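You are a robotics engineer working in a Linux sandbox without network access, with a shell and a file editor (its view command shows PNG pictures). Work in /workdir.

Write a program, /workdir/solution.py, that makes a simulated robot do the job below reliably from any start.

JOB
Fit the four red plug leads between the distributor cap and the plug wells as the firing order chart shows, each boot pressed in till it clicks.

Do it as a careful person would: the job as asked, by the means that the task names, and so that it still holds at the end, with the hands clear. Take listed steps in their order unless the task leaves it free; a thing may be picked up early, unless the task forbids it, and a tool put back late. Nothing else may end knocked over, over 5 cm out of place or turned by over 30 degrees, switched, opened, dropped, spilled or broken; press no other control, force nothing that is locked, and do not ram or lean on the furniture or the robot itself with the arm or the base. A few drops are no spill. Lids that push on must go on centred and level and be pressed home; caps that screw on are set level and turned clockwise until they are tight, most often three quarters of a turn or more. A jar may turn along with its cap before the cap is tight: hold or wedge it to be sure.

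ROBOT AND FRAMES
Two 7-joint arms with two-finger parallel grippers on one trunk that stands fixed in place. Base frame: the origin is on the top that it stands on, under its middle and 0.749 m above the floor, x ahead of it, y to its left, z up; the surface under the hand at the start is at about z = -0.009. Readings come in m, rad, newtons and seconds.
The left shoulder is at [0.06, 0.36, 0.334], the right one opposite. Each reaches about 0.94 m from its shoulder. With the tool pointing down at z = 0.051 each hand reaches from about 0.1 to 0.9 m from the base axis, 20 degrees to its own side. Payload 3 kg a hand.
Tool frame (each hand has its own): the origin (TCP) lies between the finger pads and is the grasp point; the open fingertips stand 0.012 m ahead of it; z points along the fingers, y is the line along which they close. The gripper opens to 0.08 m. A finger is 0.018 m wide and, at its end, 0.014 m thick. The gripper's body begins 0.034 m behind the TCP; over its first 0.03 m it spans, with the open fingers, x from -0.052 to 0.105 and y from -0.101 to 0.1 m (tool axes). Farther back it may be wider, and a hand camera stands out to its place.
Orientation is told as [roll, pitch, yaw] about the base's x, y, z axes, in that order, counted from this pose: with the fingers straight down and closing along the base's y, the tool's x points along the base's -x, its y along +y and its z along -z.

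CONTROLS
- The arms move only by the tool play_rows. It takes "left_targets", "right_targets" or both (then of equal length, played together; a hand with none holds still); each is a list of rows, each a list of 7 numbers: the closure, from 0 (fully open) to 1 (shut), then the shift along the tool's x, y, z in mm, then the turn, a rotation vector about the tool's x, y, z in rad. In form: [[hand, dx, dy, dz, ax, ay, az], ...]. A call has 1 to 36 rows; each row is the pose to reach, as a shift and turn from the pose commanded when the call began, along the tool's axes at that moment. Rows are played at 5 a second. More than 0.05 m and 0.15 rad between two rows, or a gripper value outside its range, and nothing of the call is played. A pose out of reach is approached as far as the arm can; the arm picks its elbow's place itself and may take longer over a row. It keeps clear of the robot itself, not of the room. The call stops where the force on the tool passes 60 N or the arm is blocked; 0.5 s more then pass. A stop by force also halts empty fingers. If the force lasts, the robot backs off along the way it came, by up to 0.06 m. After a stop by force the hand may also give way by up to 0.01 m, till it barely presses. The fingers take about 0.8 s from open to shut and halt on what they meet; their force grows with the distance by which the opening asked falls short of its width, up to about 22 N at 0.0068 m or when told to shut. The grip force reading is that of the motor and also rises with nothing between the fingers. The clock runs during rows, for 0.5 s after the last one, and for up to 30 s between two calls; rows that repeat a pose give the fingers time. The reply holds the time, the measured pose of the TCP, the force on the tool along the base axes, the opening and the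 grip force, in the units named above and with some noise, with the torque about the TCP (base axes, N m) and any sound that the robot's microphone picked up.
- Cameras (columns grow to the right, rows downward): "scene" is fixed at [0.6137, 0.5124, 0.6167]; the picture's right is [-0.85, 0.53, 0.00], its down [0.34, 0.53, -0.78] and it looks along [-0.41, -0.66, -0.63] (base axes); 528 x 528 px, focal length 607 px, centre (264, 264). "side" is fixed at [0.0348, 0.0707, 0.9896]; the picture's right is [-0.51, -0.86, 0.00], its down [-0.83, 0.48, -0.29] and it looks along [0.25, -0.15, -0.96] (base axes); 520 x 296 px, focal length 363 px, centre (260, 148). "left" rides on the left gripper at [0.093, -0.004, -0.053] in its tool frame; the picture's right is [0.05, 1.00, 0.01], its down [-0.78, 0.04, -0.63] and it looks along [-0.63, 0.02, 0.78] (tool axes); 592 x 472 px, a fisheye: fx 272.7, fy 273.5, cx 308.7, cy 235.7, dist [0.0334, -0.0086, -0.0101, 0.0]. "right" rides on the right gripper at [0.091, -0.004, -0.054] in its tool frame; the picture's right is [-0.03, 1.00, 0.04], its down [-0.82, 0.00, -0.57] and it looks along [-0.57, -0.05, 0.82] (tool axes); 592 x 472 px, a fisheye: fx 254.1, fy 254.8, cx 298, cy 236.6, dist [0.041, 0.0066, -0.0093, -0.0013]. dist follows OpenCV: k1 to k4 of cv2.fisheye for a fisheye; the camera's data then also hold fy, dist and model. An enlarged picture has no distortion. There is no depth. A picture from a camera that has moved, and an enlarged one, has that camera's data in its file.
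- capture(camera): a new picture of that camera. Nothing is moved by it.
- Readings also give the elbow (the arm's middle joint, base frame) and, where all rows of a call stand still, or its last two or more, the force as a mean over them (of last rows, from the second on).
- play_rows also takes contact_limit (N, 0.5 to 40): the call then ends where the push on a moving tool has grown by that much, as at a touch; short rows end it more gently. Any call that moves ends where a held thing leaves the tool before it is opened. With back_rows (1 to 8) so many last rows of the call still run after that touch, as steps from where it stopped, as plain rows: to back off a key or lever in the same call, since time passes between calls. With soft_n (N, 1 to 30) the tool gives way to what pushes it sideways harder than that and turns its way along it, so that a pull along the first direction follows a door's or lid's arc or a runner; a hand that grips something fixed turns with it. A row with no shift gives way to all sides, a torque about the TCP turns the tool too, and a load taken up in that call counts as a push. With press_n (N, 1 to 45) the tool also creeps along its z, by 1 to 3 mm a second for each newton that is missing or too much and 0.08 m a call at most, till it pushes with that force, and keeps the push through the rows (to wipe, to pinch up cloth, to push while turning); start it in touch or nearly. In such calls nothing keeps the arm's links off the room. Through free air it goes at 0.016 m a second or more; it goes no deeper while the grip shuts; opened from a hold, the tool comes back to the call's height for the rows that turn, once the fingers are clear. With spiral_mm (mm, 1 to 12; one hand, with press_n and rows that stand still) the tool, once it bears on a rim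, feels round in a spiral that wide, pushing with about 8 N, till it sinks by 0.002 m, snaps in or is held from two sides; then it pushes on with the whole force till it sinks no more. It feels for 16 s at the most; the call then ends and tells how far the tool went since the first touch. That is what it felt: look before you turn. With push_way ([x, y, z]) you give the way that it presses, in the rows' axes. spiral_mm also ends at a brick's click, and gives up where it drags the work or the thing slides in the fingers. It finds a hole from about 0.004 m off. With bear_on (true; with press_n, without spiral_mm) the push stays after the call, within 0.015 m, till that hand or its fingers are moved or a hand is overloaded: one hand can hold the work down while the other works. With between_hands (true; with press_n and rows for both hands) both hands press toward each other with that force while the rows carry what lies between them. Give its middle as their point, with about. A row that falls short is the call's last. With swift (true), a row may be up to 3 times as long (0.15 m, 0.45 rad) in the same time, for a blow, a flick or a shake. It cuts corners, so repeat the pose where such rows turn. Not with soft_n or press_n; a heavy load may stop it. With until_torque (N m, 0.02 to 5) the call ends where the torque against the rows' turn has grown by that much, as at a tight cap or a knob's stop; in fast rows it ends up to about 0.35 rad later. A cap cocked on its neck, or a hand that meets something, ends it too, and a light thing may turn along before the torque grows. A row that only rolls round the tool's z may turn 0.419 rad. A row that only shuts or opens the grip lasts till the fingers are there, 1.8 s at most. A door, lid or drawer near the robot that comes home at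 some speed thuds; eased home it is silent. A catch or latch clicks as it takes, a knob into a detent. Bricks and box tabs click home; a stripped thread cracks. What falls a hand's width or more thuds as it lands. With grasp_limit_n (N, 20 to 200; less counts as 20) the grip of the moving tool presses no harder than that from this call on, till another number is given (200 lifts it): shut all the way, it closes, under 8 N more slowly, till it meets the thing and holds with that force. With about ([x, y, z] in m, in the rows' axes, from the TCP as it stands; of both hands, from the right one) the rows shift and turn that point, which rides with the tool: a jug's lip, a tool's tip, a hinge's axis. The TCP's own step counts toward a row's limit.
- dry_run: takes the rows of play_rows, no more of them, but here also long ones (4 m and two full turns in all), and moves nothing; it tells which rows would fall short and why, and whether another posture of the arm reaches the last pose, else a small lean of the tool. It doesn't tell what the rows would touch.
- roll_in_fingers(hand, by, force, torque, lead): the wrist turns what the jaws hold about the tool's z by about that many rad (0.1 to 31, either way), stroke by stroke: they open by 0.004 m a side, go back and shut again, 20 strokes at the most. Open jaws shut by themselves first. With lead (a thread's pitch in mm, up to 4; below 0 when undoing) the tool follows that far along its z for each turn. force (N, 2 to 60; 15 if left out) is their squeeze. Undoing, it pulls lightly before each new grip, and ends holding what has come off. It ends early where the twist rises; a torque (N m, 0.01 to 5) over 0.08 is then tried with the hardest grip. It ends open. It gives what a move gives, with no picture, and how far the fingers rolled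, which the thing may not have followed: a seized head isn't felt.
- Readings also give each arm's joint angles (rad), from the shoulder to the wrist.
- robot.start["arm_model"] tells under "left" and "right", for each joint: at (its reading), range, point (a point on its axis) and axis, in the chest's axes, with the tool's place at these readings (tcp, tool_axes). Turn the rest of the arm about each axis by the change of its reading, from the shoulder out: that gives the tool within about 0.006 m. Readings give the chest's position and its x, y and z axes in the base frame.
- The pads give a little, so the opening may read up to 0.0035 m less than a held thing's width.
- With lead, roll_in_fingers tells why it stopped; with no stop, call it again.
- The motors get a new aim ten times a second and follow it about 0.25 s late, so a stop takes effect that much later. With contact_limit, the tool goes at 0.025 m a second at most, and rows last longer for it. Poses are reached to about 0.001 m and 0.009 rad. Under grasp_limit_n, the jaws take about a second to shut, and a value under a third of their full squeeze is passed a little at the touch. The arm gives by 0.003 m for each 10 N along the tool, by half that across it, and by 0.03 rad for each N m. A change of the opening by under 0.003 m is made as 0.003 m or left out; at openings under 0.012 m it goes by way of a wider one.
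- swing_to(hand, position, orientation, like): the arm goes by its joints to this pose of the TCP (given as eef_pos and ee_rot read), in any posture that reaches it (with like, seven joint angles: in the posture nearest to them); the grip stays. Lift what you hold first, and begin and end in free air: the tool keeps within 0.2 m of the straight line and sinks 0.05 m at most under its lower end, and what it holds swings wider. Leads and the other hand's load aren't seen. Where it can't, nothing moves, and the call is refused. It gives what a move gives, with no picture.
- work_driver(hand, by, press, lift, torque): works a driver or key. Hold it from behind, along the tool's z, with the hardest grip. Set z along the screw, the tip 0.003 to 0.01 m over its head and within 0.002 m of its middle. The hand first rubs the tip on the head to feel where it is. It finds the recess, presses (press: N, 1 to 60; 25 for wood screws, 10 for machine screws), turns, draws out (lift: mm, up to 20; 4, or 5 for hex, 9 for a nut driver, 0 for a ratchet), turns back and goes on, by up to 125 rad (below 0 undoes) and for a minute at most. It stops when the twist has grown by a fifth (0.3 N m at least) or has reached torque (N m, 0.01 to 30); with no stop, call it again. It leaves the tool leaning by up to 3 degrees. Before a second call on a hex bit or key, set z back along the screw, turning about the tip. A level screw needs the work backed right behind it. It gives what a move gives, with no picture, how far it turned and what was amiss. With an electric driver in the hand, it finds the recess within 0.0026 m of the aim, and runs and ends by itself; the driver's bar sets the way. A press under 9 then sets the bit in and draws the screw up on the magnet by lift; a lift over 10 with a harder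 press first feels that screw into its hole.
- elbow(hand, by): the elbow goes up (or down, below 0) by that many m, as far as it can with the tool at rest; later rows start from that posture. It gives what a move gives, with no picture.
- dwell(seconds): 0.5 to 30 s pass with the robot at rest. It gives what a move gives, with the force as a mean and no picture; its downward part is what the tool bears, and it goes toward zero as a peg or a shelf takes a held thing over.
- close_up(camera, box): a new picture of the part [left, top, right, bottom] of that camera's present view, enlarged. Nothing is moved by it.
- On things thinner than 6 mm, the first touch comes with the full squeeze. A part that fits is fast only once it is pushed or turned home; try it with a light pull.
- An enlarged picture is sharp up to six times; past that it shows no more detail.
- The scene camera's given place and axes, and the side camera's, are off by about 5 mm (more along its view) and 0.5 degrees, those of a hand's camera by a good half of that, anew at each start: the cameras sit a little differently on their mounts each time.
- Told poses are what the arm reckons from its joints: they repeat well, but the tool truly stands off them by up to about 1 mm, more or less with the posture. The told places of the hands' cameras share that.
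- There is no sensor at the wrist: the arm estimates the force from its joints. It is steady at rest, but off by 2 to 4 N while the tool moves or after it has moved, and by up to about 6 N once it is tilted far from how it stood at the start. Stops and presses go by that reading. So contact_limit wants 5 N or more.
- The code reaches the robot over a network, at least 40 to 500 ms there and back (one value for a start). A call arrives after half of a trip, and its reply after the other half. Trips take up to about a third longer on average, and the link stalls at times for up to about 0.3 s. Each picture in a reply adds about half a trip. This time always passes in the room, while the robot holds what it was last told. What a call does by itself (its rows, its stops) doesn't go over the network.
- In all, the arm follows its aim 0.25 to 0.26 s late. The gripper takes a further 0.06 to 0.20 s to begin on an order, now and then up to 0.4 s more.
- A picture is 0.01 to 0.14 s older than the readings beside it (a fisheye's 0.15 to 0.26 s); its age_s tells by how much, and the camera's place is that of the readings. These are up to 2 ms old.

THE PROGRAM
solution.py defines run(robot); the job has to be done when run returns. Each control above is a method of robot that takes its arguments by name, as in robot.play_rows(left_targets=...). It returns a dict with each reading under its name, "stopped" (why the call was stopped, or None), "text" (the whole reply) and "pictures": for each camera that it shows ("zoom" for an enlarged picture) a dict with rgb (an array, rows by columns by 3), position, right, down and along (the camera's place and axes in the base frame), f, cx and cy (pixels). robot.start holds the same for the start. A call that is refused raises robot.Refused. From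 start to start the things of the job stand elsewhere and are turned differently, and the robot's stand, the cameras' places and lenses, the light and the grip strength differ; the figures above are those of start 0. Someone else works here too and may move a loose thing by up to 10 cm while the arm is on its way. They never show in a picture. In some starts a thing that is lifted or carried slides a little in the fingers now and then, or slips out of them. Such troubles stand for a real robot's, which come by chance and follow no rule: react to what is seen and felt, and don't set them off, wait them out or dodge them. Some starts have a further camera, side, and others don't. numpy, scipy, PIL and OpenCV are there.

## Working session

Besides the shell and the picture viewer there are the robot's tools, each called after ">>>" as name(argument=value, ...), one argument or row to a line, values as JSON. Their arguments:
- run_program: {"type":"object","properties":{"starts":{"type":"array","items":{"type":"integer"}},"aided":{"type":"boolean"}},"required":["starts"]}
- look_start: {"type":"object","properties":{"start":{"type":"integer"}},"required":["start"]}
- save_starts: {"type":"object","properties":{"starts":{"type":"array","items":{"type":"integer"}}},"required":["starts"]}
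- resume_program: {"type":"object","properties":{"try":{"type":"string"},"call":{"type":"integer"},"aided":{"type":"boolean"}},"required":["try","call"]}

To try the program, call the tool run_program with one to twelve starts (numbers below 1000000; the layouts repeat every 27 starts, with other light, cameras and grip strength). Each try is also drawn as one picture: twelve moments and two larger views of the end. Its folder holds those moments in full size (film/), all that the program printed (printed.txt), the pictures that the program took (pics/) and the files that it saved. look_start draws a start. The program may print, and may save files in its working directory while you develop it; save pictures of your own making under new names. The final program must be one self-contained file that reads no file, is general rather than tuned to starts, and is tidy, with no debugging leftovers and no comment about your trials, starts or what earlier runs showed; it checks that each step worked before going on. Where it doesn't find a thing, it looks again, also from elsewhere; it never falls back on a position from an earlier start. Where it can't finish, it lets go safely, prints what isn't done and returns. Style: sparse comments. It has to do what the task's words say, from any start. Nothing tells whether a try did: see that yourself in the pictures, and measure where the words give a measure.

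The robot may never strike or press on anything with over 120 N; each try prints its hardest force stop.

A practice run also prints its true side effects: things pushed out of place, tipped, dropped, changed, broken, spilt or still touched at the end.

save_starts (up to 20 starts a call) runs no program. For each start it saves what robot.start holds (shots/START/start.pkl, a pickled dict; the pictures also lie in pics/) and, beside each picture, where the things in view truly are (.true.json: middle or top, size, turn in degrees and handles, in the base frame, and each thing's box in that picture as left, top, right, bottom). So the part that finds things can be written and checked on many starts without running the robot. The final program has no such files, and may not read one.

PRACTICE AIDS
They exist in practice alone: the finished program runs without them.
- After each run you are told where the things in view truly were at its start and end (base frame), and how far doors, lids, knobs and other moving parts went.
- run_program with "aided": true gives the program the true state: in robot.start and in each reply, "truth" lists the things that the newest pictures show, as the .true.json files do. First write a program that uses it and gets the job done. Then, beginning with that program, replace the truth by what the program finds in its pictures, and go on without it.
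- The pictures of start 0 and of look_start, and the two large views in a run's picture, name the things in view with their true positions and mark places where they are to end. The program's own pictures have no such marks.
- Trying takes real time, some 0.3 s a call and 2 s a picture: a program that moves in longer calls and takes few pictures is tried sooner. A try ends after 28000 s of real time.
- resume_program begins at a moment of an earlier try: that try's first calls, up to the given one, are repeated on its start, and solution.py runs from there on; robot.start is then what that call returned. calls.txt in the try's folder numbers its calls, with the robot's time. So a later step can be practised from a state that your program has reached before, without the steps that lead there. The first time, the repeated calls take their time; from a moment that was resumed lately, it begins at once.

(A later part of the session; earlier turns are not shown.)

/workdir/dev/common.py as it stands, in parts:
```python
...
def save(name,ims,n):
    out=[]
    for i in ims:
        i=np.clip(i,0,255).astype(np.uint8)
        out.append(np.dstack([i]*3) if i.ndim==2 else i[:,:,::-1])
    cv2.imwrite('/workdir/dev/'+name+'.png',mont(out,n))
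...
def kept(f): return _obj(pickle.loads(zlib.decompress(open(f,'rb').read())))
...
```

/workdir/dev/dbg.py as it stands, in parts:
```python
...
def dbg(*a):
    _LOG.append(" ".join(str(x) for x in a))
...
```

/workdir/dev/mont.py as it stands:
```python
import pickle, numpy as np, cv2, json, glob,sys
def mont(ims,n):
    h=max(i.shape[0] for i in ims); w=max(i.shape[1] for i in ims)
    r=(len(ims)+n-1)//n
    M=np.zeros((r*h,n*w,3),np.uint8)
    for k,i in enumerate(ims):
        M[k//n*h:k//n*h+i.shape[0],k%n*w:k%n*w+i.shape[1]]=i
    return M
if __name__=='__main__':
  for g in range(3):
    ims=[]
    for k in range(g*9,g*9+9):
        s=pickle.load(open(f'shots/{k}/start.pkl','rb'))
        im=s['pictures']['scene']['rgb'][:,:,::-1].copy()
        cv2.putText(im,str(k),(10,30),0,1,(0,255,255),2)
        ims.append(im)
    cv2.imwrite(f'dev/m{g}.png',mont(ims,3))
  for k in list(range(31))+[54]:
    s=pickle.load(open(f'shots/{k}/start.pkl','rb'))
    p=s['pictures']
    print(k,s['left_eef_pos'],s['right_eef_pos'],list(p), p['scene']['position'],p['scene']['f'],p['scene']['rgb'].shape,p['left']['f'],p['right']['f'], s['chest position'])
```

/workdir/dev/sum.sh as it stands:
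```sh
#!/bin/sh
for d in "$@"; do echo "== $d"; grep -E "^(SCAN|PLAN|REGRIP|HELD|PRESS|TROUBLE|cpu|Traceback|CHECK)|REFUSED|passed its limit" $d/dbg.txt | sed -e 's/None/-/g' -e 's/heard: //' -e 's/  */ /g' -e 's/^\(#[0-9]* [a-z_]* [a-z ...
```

>>> run_program(
  starts=[0,9,21,3,1,10,16,22],
  aided=true,
)

```text
start 0: the program ran to its end; ended at 1262 s after 576 calls; force stops 0; side effects: none; picture: runs/012_start0/film.png
truly, at the start (base frame, m): plug lead middle [0.203, -0.009, -0.004]; short lead boot middle [0.225, 0.207, -0.001], turned -6.0 degrees; long lead boot middle [0.178, -0.238, 0.001], turned -6.0 degrees; plug lead middle [0.219, -0.115, -0.004]; short lead boot middle [0.254, 0.1, -0.001], turned -9.0 degrees; long lead boot middle [0.182, -0.342, 0.001], turned -9.0 degrees; plug lead middle [0.276, -0.168, -0.002]; short lead boot middle [0.295, 0.047, -0.001], turned 5.0 degrees; long lead boot middle [0.285, -0.395, 0.001], turned 11.0 degrees; plug lead middle [0.309, -0.009, -0.001]; short lead boot middle [0.4, 0.185, -0.001], turned -33.0 degrees; long lead boot middle [0.26, -0.232, 0.01], turned 0.0 degrees; firing order chart middle [0.591, -0.137, 0.121], turned -103.0 degrees; shimmed tappet middle [0.42, -0.525, 0.004], turned -53.0 degrees; shimmed tappet middle [0.306, -0.536, 0.004], turned -110.0 degrees; shimmed tappet middle [0.244, -0.484, 0.004], turned -127.0 degrees
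truly, at the end (base frame, m): plug lead middle [0.382, -0.157, 0.125]; short lead boot middle [0.404, -0.008, 0.079], turned -44.0 degrees; long lead boot middle [0.354, -0.347, 0.019], turned -110.0 degrees; plug lead middle [0.425, -0.126, 0.177]; short lead boot middle [0.445, -0.015, 0.08], turned 2.0 degrees; long lead boot middle [0.388, -0.232, 0.056], turned 173.0 degrees; plug lead middle [0.362, -0.279, 0.091]; short lead boot middle [0.389, -0.096, 0.129], turned 179.0 degrees; long lead boot middle [0.255, -0.437, 0.002], turned -23.0 degrees; plug lead middle [0.408, -0.172, 0.175]; short lead boot middle [0.438, -0.056, 0.08], turned 5.0 degrees; long lead boot middle [0.38, -0.279, 0.056], turned 118.0 degrees; camshaft middle [0.295, -0.616, 0.034], turned 171.0 degrees; shimmed tappet middle [0.306, -0.536, 0.004], turned -110.0 degrees; shimmed tappet middle [0.42, -0.525, 0.004], turned -53.0 degrees
Looking again: no way to take the next boot.
Looking again: the fingers did not close on the lead.
Looking again: no way to take the next boot.
Looking again: no way to take the next boot.
Looking again: no way to take the next boot.
Looking again: no way to take the next boot.
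Looking again: no way to take the next boot.
Looking again: no way to take the next boot.
Looking again: the fingers did not close on the lead.
Looking again: no way to take the next boot.
Looking again: the fingers did not close on the lead.
Not done: no boot in well 1, tower 2, well 2.

start 9: the program did not end by itself; ended at 203 s after 129 calls; force stops 0; side effects: none; picture: runs/012_start9/film.png
truly, at the start (base frame, m): plug lead middle [0.177, 0.082, -0.004]; short lead boot middle [0.168, 0.301, -0.002], turned 2.0 degrees; long lead boot middle [0.187, -0.15, 0.001], turned 2.0 degrees; plug lead middle [0.218, 0.105, -0.002]; short lead boot middle [0.216, 0.324, -0.002], turned -2.0 degrees; long lead boot middle [0.227, -0.127, 0.001], turned -176.0 degrees; plug lead middle [0.259, -0.014, -0.004]; short lead boot middle [0.278, 0.205, -0.002], turned -5.0 degrees; long lead boot middle [0.239, -0.245, 0.001], turned -4.0 degrees; plug lead middle [0.334, 0.091, -0.004]; short lead boot middle [0.333, 0.31, -0.002], turned 0.0 degrees; long lead boot middle [0.334, -0.142, 0.001], turned 0.0 degrees; shimmed tappet middle [0.536, -0.324, 0.003], turned -108.0 degrees; firing order chart middle [0.633, -0.002, 0.123], turned -91.0 degrees; shimmed tappet middle [0.495, -0.37, 0.003], turned -56.0 degrees; camshaft middle [0.438, -0.473, 0.028], turned -175.0 degrees
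truly, at the end (base frame, m): plug lead middle [0.177, 0.082, -0.004]; short lead boot middle [0.168, 0.301, -0.002], turned 2.0 degrees; long lead boot middle [0.187, -0.15, 0.001], turned 2.0 degrees; plug lead middle [0.218, 0.105, -0.002]; short lead boot middle [0.216, 0.324, -0.002], turned -2.0 degrees; long lead boot middle [0.227, -0.127, 0.001], turned -176.0 degrees; plug lead middle [0.259, -0.014, -0.004]; short lead boot middle [0.278, 0.205, -0.002], turned -5.0 degrees; long lead boot middle [0.239, -0.245, 0.001], turned -4.0 degrees; plug lead middle [0.441, 0.027, 0.182]; short lead boot middle [0.44, 0.154, 0.085], turned -42.0 degrees; long lead boot middle [0.438, -0.085, 0.06], turned 91.0 degrees; shimmed tappet middle [0.536, -0.324, 0.003], turned -108.0 degrees; shimmed tappet middle [0.379, -0.336, 0.003], turned -51.0 degrees; shimmed tappet middle [0.495, -0.37, 0.003], turned -56.0 degrees; camshaft middle [0.438, -0.473, 0.028], turned -175.0 degrees

start 21: the program ran to its end; ended at 893 s after 431 calls; force stops 10, the hardest at 97 N; side effects: ig lead2 is still touched; picture: runs/012_start21/film.png
truly, at the start (base frame, m): plug lead middle [0.194, 0.077, 0.003]; short lead boot middle [0.245, 0.29, 0.006], turned -13.0 degrees; long lead boot middle [0.14, -0.15, 0.008], turned -13.0 degrees; plug lead middle [0.257, 0.212, 0.003]; short lead boot middle [0.276, 0.431, 0.006], turned -5.0 degrees; long lead boot middle [0.237, -0.02, 0.008], turned -5.0 degrees; plug lead middle [0.324, 0.071, 0.003]; short lead boot middle [0.307, 0.29, 0.006], turned 4.0 degrees; long lead boot middle [0.342, -0.162, 0.008], turned 5.0 degrees; plug lead middle [0.37, 0.263, 0.003]; short lead boot middle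 [0.39, 0.482, 0.006], turned -5.0 degrees; long lead boot middle [0.354, 0.03, 0.008], turned -4.0 degrees; firing order chart middle [0.671, 0.193, 0.125], turned -87.0 degrees; shimmed tappet middle [0.476, -0.191, 0.011], turned -110.0 degrees
truly, at the end (base frame, m): plug lead middle [0.194, 0.077, 0.003]; short lead boot middle [0.245, 0.29, 0.006], turned -13.0 degrees; long lead boot middle [0.14, -0.15, 0.008], turned -13.0 degrees; plug lead middle [0.368, 0.132, 0.168]; short lead boot middle [0.392, 0.187, 0.104], turned -108.0 degrees; long lead boot middle [0.439, 0.155, 0.069], turned -162.0 degrees; plug lead middle [0.447, 0.119, 0.189]; short lead boot middle [0.469, 0.245, 0.094], turned 165.0 degrees; long lead boot middle [0.426, -0.002, 0.069], turned -172.0 degrees; plug lead middle [0.458, 0.158, 0.183]; short lead boot middle [0.473, 0.29, 0.094], turned -38.0 degrees; long lead boot middle [0.43, 0.05, 0.069], turned -134.0 degrees; firing order chart middle [0.671, 0.193, 0.125], turned -87.0 degrees; shimmed tappet middle [0.476, -0.191, 0.011], turned -110.0 degrees; shimmed tappet middle [0.283, -0.232, 0.011], turned -53.0 degrees; shimmed tappet middle [0.393, -0.263, 0.011], turned -142.0 degrees
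Looking again: a pose was out of reach.
Looking again: a pose was out of reach.
Looking again: a pose was out of reach.
Looking again: a move was stopped (right hand): the force on the tool passed its limit at 97 N (the readings are from after the stop).
Looking again: a move was stopped (right hand): the force on the tool passed its limit at 80 N (the readings are from after the stop).
Looking again: a move was stopped (right hand): the force on the tool passed its limit at 91 N (the readings are from after the stop).
Looking again: a move was stopped (right hand): the force on the tool passed its limit at 89 N (the readings are from after the stop).
Looking again: a move was stopped (right hand): the force on the tool passed its limit at 82 N (the readings are from after the stop).
Looking again: a move was stopped (right hand): the force on the tool passed its limit at 80 N (the readings are from after the stop).
Looking again: a move was stopped (right hand): the force on the tool passed its limit at 80 N (the readings are from after the stop).
Looking again: a move was stopped (right hand): the force on the tool passed its limit at 92 N (the readings are from after the stop).
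Looking again: a move was stopped (right hand): the force on the tool passed its limit at 94 N (the readings are from after the stop).
Stopped: a move was stopped (right hand): the force on the tool passed its limit at 68 N (the readings are from after the stop).
Not done: no boot in tower 2, well 2.

start 3: the program ran to its end; ended at 389 s after 199 calls; force stops 14, the hardest at 94 N; side effects: none; picture: runs/012_start3/film.png
truly, at the start (base frame, m): plug lead middle [0.162, -0.103, 0.003]; short lead boot middle [0.137, 0.116, 0.005], turned 6.0 degrees; long lead boot middle [0.187, -0.335, 0.008], turned 6.0 degrees; plug lead middle [0.238, 0.092, 0.005]; short lead boot middle [0.247, 0.311, 0.005], turned 0.0 degrees; long lead boot middle [0.2, -0.137, 0.008], turned -24.0 degrees; plug lead middle [0.237, -0.062, 0.003]; short lead boot middle [0.189, 0.152, 0.005], turned 13.0 degrees; long lead boot middle [0.287, -0.289, 0.008], turned 12.0 degrees; plug lead middle [0.31, -0.086, 0.003]; short lead boot middle [0.268, 0.13, 0.005], turned 11.0 degrees; long lead boot middle [0.353, -0.315, 0.008], turned 11.0 degrees; shimmed tappet middle [0.515, -0.326, 0.01], turned -67.0 degrees; shimmed tappet middle [0.474, -0.372, 0.01], turned -93.0 degrees; camshaft middle [0.486, -0.475, 0.036], turned -165.0 degrees; shimmed tappet middle [0.405, -0.389, 0.01], turned -94.0 degrees
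truly, at the end (base frame, m): plug lead middle [0.162, -0.103, 0.003]; short lead boot middle [0.137, 0.116, 0.005], turned 6.0 degrees; long lead boot middle [0.187, -0.335, 0.008], turned 6.0 degrees; plug lead middle [0.365, 0.022, 0.181]; short lead boot middle [0.38, 0.147, 0.095], turned 126.0 degrees; long lead boot middle [0.419, -0.094, 0.074], turned -79.0 degrees; plug lead middle [0.368, -0.03, 0.15]; short lead boot middle [0.391, 0.103, 0.094], turned 59.0 degrees; long lead boot middle [0.323, -0.202, 0.028], turned 153.0 degrees; plug lead middle [0.31, -0.086, 0.003]; short lead boot middle [0.272, 0.13, 0.005], turned 9.0 degrees; long lead boot middle [0.353, -0.315, 0.008], turned 11.0 degrees
Looking again: a move was stopped (left hand): the force on the tool passed its limit at 85 N (the readings are from after the stop).
Looking again: a move was stopped (left hand): the force on the tool passed its limit at 69 N (the readings are from after the stop).
Looking again: a move was stopped (left hand): the force on the tool passed its limit at 72 N (the readings are from after the stop).
Looking again: a move was stopped (left hand): the force on the tool passed its limit at 74 N (the readings are from after the stop).
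Looking again: a move was stopped (left hand): the force on the tool passed its limit at 73 N (the readings are from after the stop).
Looking again: a move was stopped (left hand): the force on the tool passed its limit at 73 N (the readings are from after the stop).
Looking again: a move was stopped (left hand): the force on the tool passed its limit at 90 N (the readings are from after the stop).
Looking again: a move was stopped (left hand): the force on the tool passed its limit at 90 N (the readings are from after the stop).
Looking again: a move was stopped (left hand): the force on the tool passed its limit at 74 N (the readings are from after the stop).
Looking again: a move was stopped (left hand): the force on the tool passed its limit at 73 N (the readings are from after the stop).
Looking again: a move was stopped (left hand): the force on the tool passed its limit at 93 N (the readings are from after the stop).
Looking again: a move was stopped (left hand): the force on the tool passed its limit at 94 N (the readings are from after the stop).
Looking again: a move was stopped (left hand): the force on the tool passed its limit at 83 N (the readings are from after the stop).
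Looking again: a move was stopped (left hand): the force on the tool passed its limit at 84 N (the readings are from after the stop).
Looking again: no way to take the next boot.
Not done: no boot in tower 1, well 1, tower 2, well 2, well 4.

start 1: the program ran to its end; ended at 2657 s after 1284 calls; force stops 0; side effects: none; picture: runs/012_start1/film.png
truly, at the start (base frame, m): plug lead middle [0.169, 0.145, 0.001]; short lead boot middle [0.19, 0.361, 0.004], turned -6.0 degrees; long lead boot middle [0.143, -0.084, 0.006], turned -6.0 degrees; plug lead middle [0.271, 0.138, 0.004]; short lead boot middle [0.334, 0.346, 0.004], turned -18.0 degrees; long lead boot middle [0.206, -0.083, 0.006], turned -26.0 degrees; plug lead middle [0.252, 0.029, 0.001]; short lead boot middle [0.227, 0.244, 0.004], turned 3.0 degrees; long lead boot middle [0.274, -0.198, 0.006], turned -1.0 degrees; plug lead middle [0.329, -0.003, 0.001]; short lead boot middle [0.337, 0.214, 0.004], turned -2.0 degrees; long lead boot middle [0.318, -0.233, 0.006], turned -2.0 degrees; firing order chart middle [0.625, 0.2, 0.134], turned -75.0 degrees; shimmed tappet middle [0.432, -0.29, 0.009], turned -40.0 degrees; shimmed tappet middle [0.496, -0.342, 0.009], turned -124.0 degrees; shimmed tappet middle [0.377, -0.315, 0.009], turned -133.0 degrees
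truly, at the end (base frame, m): plug lead middle [0.169, 0.145, 0.001]; short lead boot middle [0.19, 0.361, 0.004], turned -6.0 degrees; long lead boot middle [0.143, -0.084, 0.006], turned -6.0 degrees; plug lead middle [0.365, 0.175, 0.007]; short lead boot middle [0.393, 0.39, 0.004], turned 175.0 degrees; long lead boot middle [0.302, -0.045, 0.006], turned 159.0 degrees; plug lead middle [0.427, 0.058, 0.149]; short lead boot middle [0.443, 0.189, 0.086], turned 84.0 degrees; long lead boot middle [0.368, -0.094, 0.027], turned 131.0 degrees; plug lead middle [0.329, -0.003, 0.001]; short lead boot middle [0.336, 0.214, 0.004], turned -2.0 degrees; long lead boot middle [0.318, -0.233, 0.006], turned -3.0 degrees; camshaft middle [0.408, -0.429, 0.036], turned -178.0 degrees
Looking again: the boot did not click.
Looking again: the boot did not click.
Looking again: the boot did not click.
Looking again: the boot did not click.
Looking again: the boot did not click.
Looking again: the boot did not click.
Looking again: the boot did not click.
Looking again: the boot did not click.
Looking again: the boot did not click.
Looking again: the boot did not click.
Looking again: the boot did not click.
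Looking again: the boot did not click.
Looking again: the boot did not click.
Looking again: the boot did not click.
Looking again: the boot did not click.
Looking again: the boot did not click.
Looking again: the boot did not click.
Not done: no boot in tower 1, well 1, tower 2, well 2, well 3, tower 4, well 4.

start 10: the program ran to its end; ended at 2604 s after 1284 calls; force stops 0; side effects: none; picture: runs/012_start10/film.png
truly, at the start (base frame, m): plug lead middle [0.178, 0.276, -0.001]; short lead boot middle [0.18, 0.493, 0.002], turned -1.0 degrees; long lead boot middle [0.175, 0.045, 0.004], turned -1.0 degrees; plug lead middle [0.247, 0.254, -0.001]; short lead boot middle [0.27, 0.47, 0.002], turned -6.0 degrees; long lead boot middle [0.221, 0.025, 0.004], turned -6.0 degrees; plug lead middle [0.286, 0.083, 0.002]; short lead boot middle [0.286, 0.298, 0.003], turned 173.0 degrees; long lead boot middle [0.356, -0.13, 0.004], turned 30.0 degrees; plug lead middle [0.338, 0.265, -0.001]; short lead boot middle [0.369, 0.481, 0.002], turned -6.0 degrees; long lead boot middle [0.303, 0.038, 0.004], turned -7.0 degrees; firing order chart middle [0.626, 0.11, 0.137], turned -96.0 degrees; shimmed tappet middle [0.433, -0.124, 0.007], turned -42.0 degrees
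truly, at the end (base frame, m): plug lead middle [0.178, 0.276, -0.001]; short lead boot middle [0.18, 0.493, 0.002], turned -1.0 degrees; long lead boot middle [0.175, 0.045, 0.004], turned -1.0 degrees; plug lead middle [0.247, 0.254, -0.001]; short lead boot middle [0.27, 0.47, 0.002], turned -6.0 degrees; long lead boot middle [0.221, 0.025, 0.004], turned -6.0 degrees; plug lead middle [0.286, 0.083, 0.002]; short lead boot middle [0.286, 0.298, 0.003], turned 173.0 degrees; long lead boot middle [0.356, -0.13, 0.004], turned 30.0 degrees; plug lead middle [0.422, 0.226, 0.149]; short lead boot middle [0.458, 0.355, 0.084], turned -33.0 degrees; long lead boot middle [0.347, 0.079, 0.027], turned -144.0 degrees; cam bearing cap middle [0.279, -0.675, 0.004], turned -92.0 degrees; cylinder head leaflet middle [0.592, -0.508, 0.127], turned -96.0 degrees
Looking again: the boot did not click.
Looking again: the boot did not click.
Looking again: the boot did not click.
Looking again: the boot did not click.
Looking again: the boot did not click.
Looking again: the boot did not click.
Looking again: the boot did not click.
Looking again: the boot did not click.
Looking again: the boot did not click.
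Looking again: the boot did not click.
Looking again: the boot did not click.
Looking again: the boot did not click.
Looking again: the boot did not click.
Looking again: the boot did not click.
Looking again: the boot did not click.
Looking again: the boot did not click.
Looking again: the boot is no longer where it was.
Not done: no boot in tower 1, well 1, tower 2, well 2, well 3, tower 4, well 4.

start 16: the program ran to its end; ended at 956 s after 496 calls; force stops 0; side effects: none; picture: runs/012_start16/film.png
truly, at the start (base frame, m): plug lead middle [0.169, 0.021, -0.001]; short lead boot middle [0.216, 0.236, 0.002], turned -13.0 degrees; long lead boot middle [0.117, -0.208, 0.005], turned -13.0 degrees; plug lead middle [0.237, -0.067, -0.001]; short lead boot middle [0.272, 0.15, 0.002], turned -9.0 degrees; long lead boot middle [0.199, -0.299, 0.005], turned -9.0 degrees; plug lead middle [0.233, 0.081, 0.005]; short lead boot middle [0.374, 0.251, 0.003], turned 145.0 degrees; long lead boot middle [0.071, -0.09, 0.005], turned -47.0 degrees; plug lead middle [0.284, -0.077, 0.001]; short lead boot middle [0.325, 0.14, 0.003], turned -19.0 degrees; long lead boot middle [0.224, -0.304, 0.006], turned 166.0 degrees; firing order chart middle [0.617, -0.061, 0.133], turned -101.0 degrees; shimmed tappet middle [0.408, -0.447, 0.008], turned -75.0 degrees; camshaft middle [0.31, -0.56, 0.035], turned 171.0 degrees; shimmed tappet middle [0.319, -0.491, 0.008], turned -121.0 degrees
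truly, at the end (base frame, m): plug lead middle [0.418, -0.013, 0.204]; short lead boot middle [0.414, 0.066, 0.094], turned -55.0 degrees; long lead boot middle [0.415, -0.08, 0.068], turned 169.0 degrees; plug lead middle [0.42, -0.117, 0.186]; short lead boot middle [0.454, 0.012, 0.094], turned 7.0 degrees; long lead boot middle [0.39, -0.243, 0.068], turned 88.0 degrees; plug lead middle [0.432, -0.068, 0.19]; short lead boot middle [0.461, 0.058, 0.094], turned -127.0 degrees; long lead boot middle [0.398, -0.188, 0.068], turned -113.0 degrees; plug lead middle [0.4, -0.057, 0.202]; short lead boot middle [0.407, 0.019, 0.094], turned 142.0 degrees; long lead boot middle [0.406, -0.134, 0.068], turned 5.0 degrees; camshaft middle [0.31, -0.56, 0.035], turned 171.0 degrees; shimmed tappet middle [0.319, -0.491, 0.008], turned -121.0 degrees
Looking again: the lead was lost while lifting it.
All four leads are fitted.

start 22: the program ran to its end; ended at 644 s after 344 calls; force stops 9, the hardest at 75 N; side effects: ig lead1 is still touched; picture: runs/012_start22/film.png
truly, at the start (base frame, m): plug lead middle [0.118, 0.017, -0.004]; short lead boot middle [0.025, 0.215, -0.001], turned 25.0 degrees; long lead boot middle [0.214, -0.192, 0.001], turned 25.0 degrees; plug lead middle [0.182, -0.073, -0.004]; short lead boot middle [0.09, 0.125, -0.001], turned 22.0 degrees; long lead boot middle [0.286, -0.279, 0.001], turned 27.0 degrees; plug lead middle [0.228, -0.05, -0.004]; short lead boot middle [0.121, 0.14, -0.001], turned 29.0 degrees; long lead boot middle [0.34, -0.252, 0.001], turned 29.0 degrees; plug lead middle [0.204, 0.062, -0.004]; short lead boot middle [0.085, 0.245, -0.001], turned 33.0 degrees; long lead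 boot middle [0.329, -0.133, 0.001], turned 33.0 degrees; firing order chart middle [0.555, 0.083, 0.116], turned -65.0 degrees; shimmed tappet middle [0.454, -0.318, 0.004], turned -103.0 degrees; shimmed tappet middle [0.504, -0.287, 0.004], turned -29.0 degrees; camshaft middle [0.556, -0.401, 0.029], turned -150.0 degrees
truly, at the end (base frame, m): plug lead middle [0.288, 0.003, 0.12]; short lead boot middle [0.287, 0.16, 0.083], turned 63.0 degrees; long lead boot middle [0.384, -0.048, 0.059], turned 147.0 degrees; plug lead middle [0.185, -0.071, -0.004]; short lead boot middle [0.09, 0.125, -0.001], turned 22.0 degrees; long lead boot middle [0.286, -0.278, 0.001], turned 22.0 degrees; plug lead middle [0.228, -0.05, -0.004]; short lead boot middle [0.121, 0.14, -0.001], turned 29.0 degrees; long lead boot middle [0.34, -0.252, 0.001], turned 29.0 degrees; plug lead middle [0.232, 0.04, -0.004]; short lead boot middle [0.112, 0.222, -0.001], turned 33.0 degrees; long lead boot middle [0.346, -0.161, 0.001], turned 27.0 degrees; firing order chart middle [0.555, 0.083, 0.116], turned -65.0 degrees; shimmed tappet middle [0.454, -0.318, 0.004], turned -103.0 degrees; shimmed tappet middle [0.504, -0.287, 0.004], turned -29.0 degrees; shimmed tappet middle [0.581, -0.25, 0.004], turned -15.0 degrees
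Looking again: no way to take the next boot.
Looking again: no free way for the right arm.
Looking again: no free way for the right arm.
Looking again: no free way for the right arm.
Looking again: a pose was out of reach.
Looking again: no free way for the right arm.
Looking again: a pose was out of reach.
Looking again: a move was stopped (right hand): the force on the tool passed its limit at 75 N (the readings are from after the stop).
Looking again: a move was stopped (right hand): the force on the tool passed its limit at 68 N (the readings are from after the stop).
Looking again: a move was stopped (right hand): the force on the tool passed its limit at 64 N (the readings are from after the stop).
Looking again: a move was stopped (right hand): the force on the tool passed its limit at 72 N (the readings are from after the stop).
Looking again: a move was stopped (right hand): the force on the tool passed its limit at 68 N (the readings are from after the stop).
Looking again: a move was stopped (right hand): the force on the tool passed its limit at 68 N (the readings are from after the stop).
Looking again: a move was stopped (right hand): the force on the tool passed its limit at 63 N (the readings are from after the stop).
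Looking again: a move was stopped (right hand): the force on the tool passed its limit at 65 N (the readings are from after the stop).
Stopped: a move was stopped (right hand): the force on the tool passed its limit at 67 N (the readings are from after the stop).
Not done: no boot in tower 1, well 1, tower 2, well 2, tower 4, well 4.
```

```bash
cd /workdir; cat runs/012_start9/printed.txt | tail -20; tail -5 runs/012_start9/calls.txt | cut -c1-300; ls -la runs/012_start9 | tail -30; du -sh runs/012_*
```

```text
125 198.0 s capture
126 200.3 s swing_to
127 200.4 s close_up
128 200.5 s capture
129 202.6 s swing_to
total 22196
drwxr-xr-x  4 agent agent    4096 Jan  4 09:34 .
drwxr-xr-x 47 agent agent    4096 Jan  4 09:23 ..
-rw-r--r--  1 agent agent    2529 Jan  1  1970 calls.txt
drwxr-xr-x  2 agent agent    4096 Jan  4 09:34 film
-rw-r--r--  1 agent agent 1416977 Jan  1  1970 film.png
-rw-r--r--  1 agent agent  667664 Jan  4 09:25 held056.bin
-rw-r--r--  1 agent agent 1493325 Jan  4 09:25 held067.bin
-rw-r--r--  1 agent agent  707956 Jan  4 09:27 held102.bin
-rw-r--r--  1 agent agent 1440003 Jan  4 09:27 held112.bin
-rw-r--r--  1 agent agent 1373653 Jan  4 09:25 home069.bin
-rw-r--r--  1 agent agent 1231863 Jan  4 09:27 home114.bin
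drwxr-xr-x  2 agent agent    4096 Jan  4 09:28 pics
-rw-r--r--  1 agent agent  679721 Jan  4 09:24 pre052.bin
-rw-r--r--  1 agent agent  688965 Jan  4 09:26 pre098.bin
-rw-r--r--  1 agent agent       0 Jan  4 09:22 printed.txt
-rw-r--r--  1 agent agent 6443841 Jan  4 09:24 scan00.bin
-rw-r--r--  1 agent agent 6451571 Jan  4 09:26 scan01.bin
-rw-r--r--  1 agent agent   88459 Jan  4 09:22 solution.py
412M	runs/012_start0
723M	runs/012_start1
768M	runs/012_start10
349M	runs/012_start16
263M	runs/012_start21
232M	runs/012_start22
123M	runs/012_start3
52M	runs/012_start9
```

```bash
cd /workdir; dev/sum.sh runs/012_start1 | grep -v ^CHECK | head -40; dev/sum.sh runs/012_start10 | grep -v ^CHECK | head -24
```

```text
== runs/012_start1
SCAN 0 l0.73 l0.73 s0.70 s0.70 l0.67 s0.67 s0.67 l0.50 [(-, -, 0.392, 0), (-, -, 0.391, 0), (-, -, 0.391, 4), (-, -, 0.392, 0)]
PLAN 0 h5 short [-0.084 0.283 0.008] [ 0.3 0.95 -0.01] r c2.8 g0.2 sl64 ro0 sk0 az36 #47
HELD 1 0.27 tip [-1.8 -0.5 1.1] tilt [-1.2 -1.7]
HELD 2 0.49 tip [0.3 1.4 0.2] tilt [ 0.5 -0.9]
PRESS [ 0.1 -0.1 4. ]
PRESS2 [-0.2 -0. 3.5]
HELD 2 0.46 tip [-0.3 -0.4 -0.5] tilt [-0.2 -0. ]
PRESS [-0.3 -0.3 4. ]
PRESS2 [-0.6 -0.4 3.4]
HELD 2 0.46 tip [ 0.1 -0.2 0.1] tilt [ 0. -0.1]
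PRESS [-0.9 0. 5.1]
PRESS2 [-0.9 -0.2 3.7]
TROUBLE0 the boot did not click
TROUBLE the boot did not click
SCAN 1 l0.75 l0.74 l0.74 s0.73 s0.71 s0.69 s0.68 l0.54 [(-, -, 0.392, 3), (-, -, 0.391, 0), (-, -, 0.391, 0), (-, -, 0.39, 0)]
PLAN 1 h5 short [-0.193 0.184 0.007] [-0.05 1. -0.02] r c3.3 g0.3 sl64 ro0 sk0 az36 #119
HELD 1 0.30 tip [-1.5 -2.4 0. ] tilt [-1.3 -5.9]
HELD 2 0.54 tip [-0.1 0.2 0.9] tilt [ 0.3 -1.3]
PRESS [-0.4 -0.4 4.5]
PRESS2 [-0.4 -0.4 3.3]
HELD 2 0.46 tip [ 0.2 -0.1 0.2] tilt [0.1 0.1]
PRESS [0.2 0.8 4.6]
PRESS2 [-0.1 0.6 3.6]
HELD 2 0.47 tip [-0.2 -0. 0. ] tilt [-0.2 -0.1]
PRESS [-0.7 -0.5 4.2]
PRESS2 [-0.9 -0.4 3.9]
TROUBLE0 the boot did not click
TROUBLE the boot did not click
SCAN 2 l0.74 l0.74 s0.74 l0.70 s0.70 s0.69 s0.68 l0.53 [(-, -, 0.393, 8), (-, -, 0.391, 0), (-, -, 0.393, 3), (-, -, 0.391, 0)]
PLAN 2 h5 short [-0.204 0.191 0.006] [-0.71 0.7 -0.01] r c2.9 g0.4 sl50 ro0 sk0 az17 #193
HELD 1 0.29 tip [-1.7 -0.3 0.2] tilt [-1.7 0.1]
HELD 2 0.59 tip [-0.2 -0.3 0.7] tilt [0. 1.3]
PRESS [-0.5 -0.4 4.5]
PRESS2 [-1.1 -0.3 3.8]
HELD 2 0.58 tip [ 0.1 -0.1 -0.3] tilt [-0. 0.]
PRESS [-0.5 -0. 4.4]
PRESS2 [-0.9 0.2 3.5]
HELD 2 0.55 tip [-0.2 0. -0. ] tilt [-0.1 -0.1]
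PRESS [-0.7 -0.2 4.9]
== runs/012_start10
SCAN 0 s0.77 s0.75 l0.74 s0.74 l0.71 s0.71 l0.65 l0.60 [(-, -, 0.392, 0), (-, -, 0.393, 0), (-, -, 0.393, 0), (-, -, 0.394, 0)]
PLAN 0 h5 short [-0.082 0.241 0.008] [0.1 0.99 0.01] l c3.2 g0.8 sl57 ro0 sk15 az-57 #48
HELD 1 0.32 tip [-0.1 3.5 2.7] tilt [-0. 3.7]
HELD 2 0.53 tip [0.6 2.7 2.4] tilt [1.4 0.2]
PRESS snap [ 1.9 -0.7 2.3]
SCAN 1 s0.76 l0.75 s0.73 l0.71 l0.70 s0.70 l0.59 [(5, -, 0.394, 0), (-, -, 0.393, 0), (-, -, 0.393, 0), (-, -, 0.393, 0)]
PLAN 1 h2 long [-0.063 -0.149 0.042] [-0.42 -0.43 -0.8 ] l c3.5 g0.3 sl64 ro-18 sk0 az0 #93
HELD 1 0.48 tip [ 0.3 -0.3 -1.4] tilt [ 0.4 -0.4]
HELD 2 0.57 tip [-0.1 2. -1. ] tilt [0.3 0.5]
PRESS [ 0.1 0.4 12.6]
HELD 2 0.52 tip [ 0.2 0.1 -0.6] tilt [0. 0.1]
PRESS [-0. -0.2 13.4]
HELD 2 0.51 tip [ 0. 0. -0.3] tilt [-0. 0.2]
PRESS [ 0.6 -0.1 13.8]
TROUBLE0 the boot did not click
TROUBLE the boot did not click
SCAN 2 s0.78 l0.75 s0.74 s0.72 l0.71 l0.71 l0.62 [(5, -, 0.393, 0), (-, -, 0.392, 0), (-, -, 0.393, 0), (-, -, 0.393, 0)]
PLAN 2 h2 long [-0.062 -0.149 0.043] [-0.4 -0.43 -0.81] l c3.5 g0.3 sl64 ro-17 sk0 az0 #165
HELD 1 0.46 tip [-0.7 -0.6 -1.7] tilt [-0.9 -0.5]
HELD 2 0.59 tip [-0.9 0.7 -1.3] tilt [-0.6 0.4]
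PRESS [ 0.2 -0.8 13.3]
HELD 2 0.56 tip [ 0.8 -1.1 -0.2] tilt [ 0.9 -1.1]
PRESS [-1.2 -0.7 13.8]
```

```bash
cd /workdir; dmesg 2>/dev/null | tail -5; cat /sys/fs/cgroup/memory.events 2>/dev/null; free -m; cat dev/c12.py; ls runs/012_start1 | grep -E "fail|home" | head -8;  ls runs/012_start10 | grep -E "fail|home" | head -5; grep -n -B3 -A6 "^PRESS " runs/012_start1/dbg.txt | head -24 | cut -c1-420;  grep -n -B3 -A2 "^PRESS " runs/012_start10/dbg.txt | head -14 | cut -c1-420
```

```text
               total        used        free      shared  buff/cache   available
Mem:            3984         340        2832          13        1041        3644
Swap:              0           0           0
exec(open('/workdir/dev/c6.py').read().split("if __name__")[0])
ims=[]
for f in sys.argv[1:]:
    sc=kept(os.path.dirname(f)+'/scan00.bin')['stand'].scale; o=kept(f)
    if 'held' in f:
        vs,h,s,p=o; h=rekind(h,sc); s=measure_held(vs,h); A=frame(h.way,[0,1,0])
        print(f,s.score,((s.tip-h.tip)@A*1000).round(1),np.degrees(s.way@A)[:2].round(1)); ims+=[show(v,s,330,.0015) for v in vs]
    else: ims+=[cv2.resize(255*(v.rgb/255)**.6,(330,330),interpolation=cv2.INTER_AREA) for v in (o[0] if 'home' in f else o)]
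save('v',ims,4)
fail069.bin
fail077.bin
fail085.bin
fail1039.bin
fail1046.bin
fail1053.bin
fail1110.bin
fail1117.bin
fail1006.bin
fail1013.bin
fail1072.bin
fail1079.bin
fail1086.bin
91-HELD 2 0.49 tip [0.3 1.4 0.2] tilt [ 0.5 -0.9]
92-#67 play_rows right 96.9 [0.4358, 0.1846, 0.1072] F [-0.8, 1.4, 2.6] w 0.0134 q [ 1.13  0.57 -0.13  2.02 -2.6   0.6  -3.4 ] 
93-#68 play_rows right 103.7 [0.4363, 0.1843, 0.0946] F [-1.9, 1.8, 3.4] w 0.0134 q [ 1.14  0.61 -0.13  2.03 -2.63  0.7  -3.34]  the right tool went since the first touch: [-0.0004, -0.001, -0.008] stopped in row 11 (right hand): it sank and bears again, or is held from two sides; the commanded pose is now the measured one
94:PRESS  [ 0.1 -0.1  4. ]
95-#69 play_rows right 105.9 [0.4361, 0.1842, 0.0941] F [-10.7, -12.2, 42.6] w 0.0134 q [ 1.15  0.61 -0.13  2.04 -2.63  0.72 -3.33] 
96-PRESS2  [-0.2 -0.   3.5]
97-#70 close_up left [163, 142, 257, 235]
98-#71 close_up right [185, 214, 409, 438]
99-#72 play_rows right 109.0 [0.4379, 0.1857, 0.1261] F [-1.3, 0.7, 0.6] w 0.0134 q [ 1.15  0.54 -0.14  2.05 -2.61  0.65 -3.37] 
100-#73 close_up left [123, 149, 213, 239]
--
102-HELD 2 0.46 tip [-0.3 -0.4 -0.5] tilt [-0.2 -0. ]
103-#75 play_rows right 113.1 [0.436, 0.1847, 0.1071] F [-0.6, -0.2, 2.9] w 0.0134 q [ 1.14  0.57 -0.14  2.02 -2.59  0.6  -3.38] 
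104-#76 play_rows right 123.8 [0.4364, 0.1843, 0.0941] F [-0.9, 1.7, 3.1] w 0.0134 q [ 1.15  0.61 -0.13  2.03 -2.65  0.69 -3.32]  the right tool went since the first touch: [-0.0003, -0.0009, -0.0083] stopped in row 11 (right hand): it sank and bears again, or is held from two sides; the commanded pose is now the measured one
105:PRESS  [-0.3 -0.3  4. ]
106-#77 play_rows right 126.0 [0.4362, 0.184, 0.0935] F [-11.0, -13.6, 44.2] w 0.0134 q [ 1.15  0.61 -0.13  2.04 -2.65  0.71 -3.31] 
107-PRESS2  [-0.6 -0.4  3.4]
108-#78 close_up left [163, 142, 257, 236]
109-#79 close_up right [186, 216, 409, 439]
110-#80 play_rows right 129.2 [0.4376, 0.1854, 0.1261] F [-0.2, -0.1, 1.3] w 0.0134 q [ 1.16  0.54 -0.15  2.05 -2.63  0.64 -3.36] 
111-#81 close_up left [122, 148, 212, 238]
--
113-HELD 2 0.46 tip [ 0.1 -0.2  0.1] tilt [ 0.  -0.1]
114-#83 play_rows right 133.4 [0.4369, 0.1847, 0.1069] F [-1.1, 0.3, 2.0] w 0.0134 q [ 1.14  0.58 -0.14  2.01 -2.63  0.59 -3.36] 
94-HELD 2 0.53 tip [0.6 2.7 2.4] tilt [1.4 0.2]
95-#68 play_rows left 99.8 [0.4544, 0.3653, 0.1086] F [-0.4, 2.8, -0.1] w 0.0139 q [-0.26  0.16 -0.07  2.68  1.51  0.99 -2.74] 
96-#69 play_rows left 104.4 [0.4543, 0.3635, 0.0945] F [-0.2, 2.9, -1.7] w 0.0139 q [-0.27  0.22 -0.07  2.66  1.54  1.02 -2.81]  the left tool went since the first touch: [0.0, -0.0015, -0.0128] heard: snap stopped in row 11 (left hand): it sank and bears again, or is held from two sides; the commanded pose is now the measured one
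97:PRESS heard: snap [ 1.9 -0.7  2.3]
98-#70 close_up left [185, 252, 361, 428]
99-#71 close_up right [101, 162, 191, 252]
--
151-HELD 2 0.57 tip [-0.1  2.  -1. ] tilt [0.3 0.5]
152-#114 play_rows left 177.6 [0.406, 0.1336, 0.111] F [-1.1, 2.8, 3.4] w 0.0191 q [ 0.4   0.12  0.36  2.82 -2.4   0.97 -3.33] 
153-#115 play_rows left 181.9 [0.4068, 0.1339, 0.0884] F [-2.5, 1.8, 4.9] w 0.0191 q [ 0.41  0.23  0.35  2.8  -2.43  1.09 -3.29]  the left tool went since the first touch: [-0.0002, 0.0005, -0.0182] stopped in row 11 (left hand): it sank and bears again, or is held from two sides; the commanded pose is now the measured one
154:PRESS  [ 0.1  0.4 12.6]
155-#116 close_up left [166, 176, 384, 394]
156-#117 close_up right [91, 95, 181, 185]
--
```

```bash
cd /workdir; cat > dev/c16.py <<'EOF'
exec(open('/workdir/dev/common.py').read())
ims=[]
for f in sys.argv[1:]:
    o=kept('runs/'+f+'.bin')
    vs=o[0] if ('home' in f or 'held' in f) else [o[0]] if 'pre' in f else o
    ims+=[cv2.resize(255*(v.rgb/255)**.55,(480,480),interpolation=cv2.INTER_AREA) for v in vs]
save('v',ims,2 if len(ims)<5 else 3)
EOF
python3 dev/c16.py 012_start1/fail069 012_start10/fail115
```

```text
(no output)
```

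View /workdir/dev/v.png

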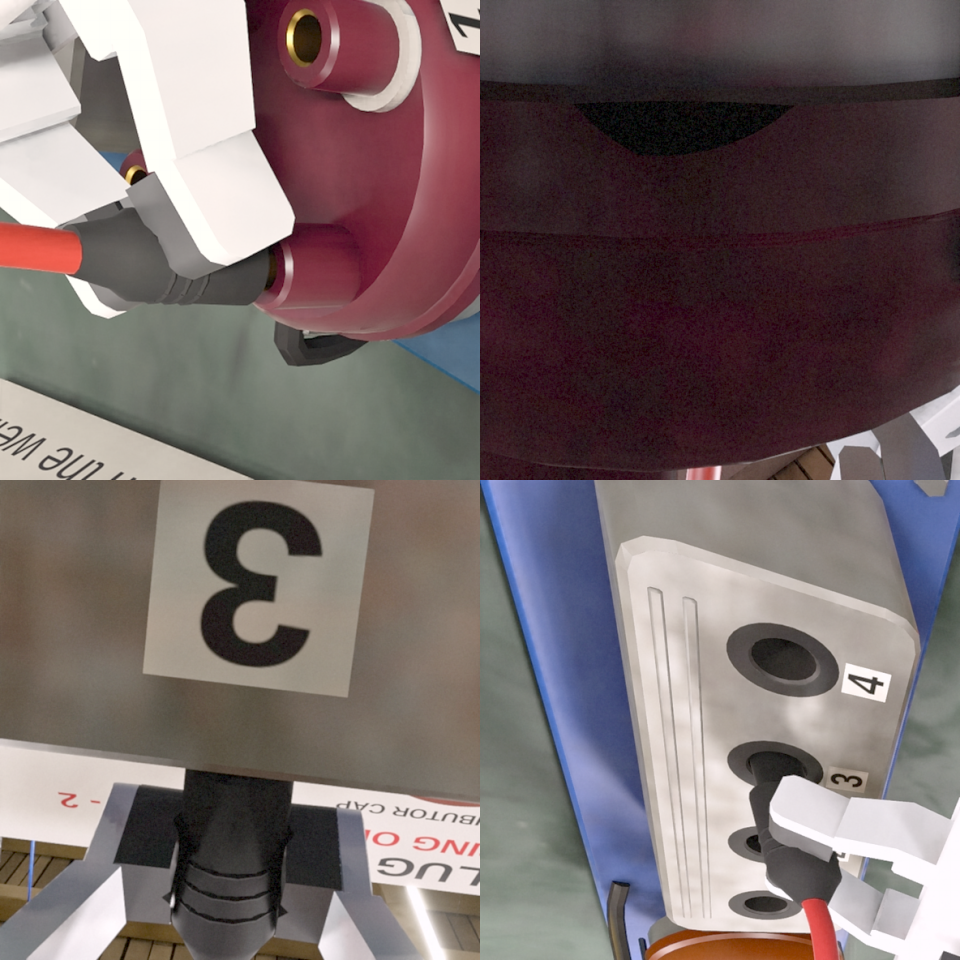

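```bash
cd /workdir; python3 - <<'EOF'
import glob,re
for d in sorted(glob.glob('runs/01[012]_start*')):
    try: L=open(d+'/dbg.txt').read().split('\n')
    except: continue
    out=[];n=0
    for i,l in enumerate(L):
        if l.startswith('PLAN'): m=re.search(r'(short|long).*? ([lr]) c.*(sl\S+).*(az\S+)',l); cur=' '.join(m.groups()); n=0
        if l.startswith('PRESS'):
            if l.startswith('PRESS '): n+=1
            if n>1 and 'snap' not in l: continue
            F=re.search(r'F (\[.*?\])',L[i-1]).group(1); z=l.strip(' ]').split()[-1]
            w=re.search(r'first touch: \[.*, (.*?)\]',L[i-1])
            out.append((cur+' ' if l.startswith('PRESS ') else '>')+('SNAP ' if 'snap' in l else '')+z+(' w'+w.group(1) if w else '')+(' '+F if l.startswith('PRESS2') else ''))
    print(d,' | '.join(out[:14] if len(out)<20 else out[:8]+[o for o in out[8:] if 'SNAP' in o]).replace('| >','>'))
EOF
```

```text
runs/010_start0 short l sl50 az-15 -0.0047 w-0.0112 >-0.0091 [-1.2, 1.5, 2.1] | short l sl50 az-15 0.0038 w-0.0104 >-0.0106 [1.8, 1.2, 2.1] | short r sl64 az22 SNAP 0.0003 w-0.009
runs/010_start21 short l sl50 az-30 SNAP 0.002 w-0.0063 | long l sl64 az-15 SNAP -0.0002 w-0.0316 | short r sl50 az38 -0.0058 w-0.009 >-0.0291 [6.6, -14.9, 42.4]
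runs/010_start9 short r sl50 az15 0.0028 w-0.0106 >0.0026 [-1.0, -8.6, 42.1] | short r sl50 az15 0.0035 w-0.011 >0.0033 [-1.9, -7.5, 43.8] | short r sl57 az22 0.0042 w-0.0024 >0.0038 [-0.8, -6.5, 42.5] | short r sl64 az15 0.0035 w-0.0134 >0.0031 [-6.6, -7.8, 42.2]
runs/011_start0 short l sl50 az-30 5.4 w-0.0024 >SNAP -2.1 [5.0, 2.6, 44.9]
runs/011_start21 short l sl50 az-30 SNAP 2. w-0.0055 | long l sl64 az-15 SNAP 0.5 w-0.013 | short r sl50 az38 SNAP 3.4 w-0.0049 | long r sl57 az30 SNAP 0.1 w-0.0136 | short r sl50 az30 SNAP 2. w-0.0051 | long r sl64 az7 SNAP 0.9 w-0.0313
runs/011_start3 short r sl64 az15 SNAP 0.2 w-0.0102 | long l sl64 az-37 SNAP -0.5 w-0.0143 | short r sl64 az15 SNAP 1.9 w-0.0119 | long r sl57 az45 0.7 w-0.012 >0.6 [-11.0, 2.6, 42.8] | long r sl50 az45 SNAP -0.1 w-0.0142 | short r sl64 az15 SNAP 0.4 w-0.0098 | long r sl57 az8 SNAP -0.7 w-0.021 | short r sl64 az22 SNAP 2.7 w-0.014
runs/011_start9 short r sl50 az15 11.2 w-0.0042 | short r sl57 az15 SNAP 1.7 w-0.0057 | long r sl50 az15 SNAP -0.8 w-0.0133 | short r sl64 az22 SNAP 2.5 w-0.0112 | long r sl50 az45 SNAP 0.3 w-0.0139 | short r sl50 az15 8.8 w-0.0056 | short r sl50 az0 SNAP 2.9 w-0.0081 | long l sl57 az-15 SNAP 0.4 w-0.0311 | short r sl64 az22 5.2 w-0.0089 >3.7 [-4.9, -12.5, 42.0] | short r sl64 az22 SNAP 0.5 w-0.006
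runs/012_start0 short l sl50 az-12 SNAP 1.2 w-0.0067 | long r sl50 az70 SNAP -0.3 w-0.0189 | short l sl50 az-6 SNAP 1.1 w-0.0091 | long l sl50 az-12 SNAP -0.2 w-0.019 | short r sl64 az-57 SNAP 1.7 w-0.0065
runs/012_start1 short r sl64 az36 4. w-0.008 >3.5 [-10.7, -12.2, 42.6] | short r sl64 az36 4.5 w-0.0073 >3.3 [-10.9, -13.9, 43.0] | short r sl50 az17 4.5 w-0.0077 >3.8 [-5.9, -13.6, 42.7] | short r sl57 az22 4.5 w-0.0077 >3.8 [-4.7, -10.3, 43.4] >SNAP 1.8 [-4.0, -8.9, 42.3]
runs/012_start10 short l sl57 az-57 SNAP 2.3 w-0.0128 | long l sl64 az0 12.6 w-0.0182 | long l sl64 az0 13.3 w-0.0084 | long l sl64 az-6 20.5 w-0.0011 | long l sl64 az17 12.7 w-0.0175 | long l sl64 az0 12.6 w-0.0173 | long l sl57 az-6 12.6 w-0.0087 | long l sl57 az-6 12.4 w-0.0176 | long l sl57 az-6 13. w-0.0176 | long l sl64 az0 13.1 w-0.0178 | long l sl57 az-6 13.6 w-0.0082 | long r sl50 az28 19. w-0.0028 | long l sl64 az-6 13. w-0.0092 | long l sl64 az-6 13. w-0.0179
runs/012_start16 short l sl50 az-6 SNAP 1.6 w-0.0121 | long l sl50 az-17 SNAP 0.1 w-0.0215 | short l sl50 az-6 SNAP 1.2 w-0.0125 | long l sl50 az-6 SNAP -0.3 w-0.0215 | short r sl57 az-70 SNAP 1.7 w-0.0119 | long l sl64 az-22 SNAP 0.5 w-0.0329 | short l sl50 az-6 SNAP 1.2 w-0.0117 | long l sl64 az-17 SNAP 0.5 w-0.0209
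runs/012_start21 short l sl50 az-57 SNAP 2.3 w-0.0055 | long l sl64 az-12 SNAP 0.9 w-0.0139 | short r sl50 az45 SNAP 2.3 w-0.0122 | long l sl64 az-12 SNAP 1. w-0.0317 | short l sl57 az-70 SNAP 2.2 w-0.0117 | long l sl64 az6 SNAP 0.6 w-0.0134
runs/012_start22 short r sl57 az17 SNAP 0.5 w-0.011 | long l sl50 az45 SNAP 0.8 w-0.0136
runs/012_start3 short l sl50 az45 SNAP 1.1 w-0.0113 | long r sl57 az45 SNAP -0.1 w-0.0211 | short r sl64 az22 SNAP 1.4 w-0.0105
```

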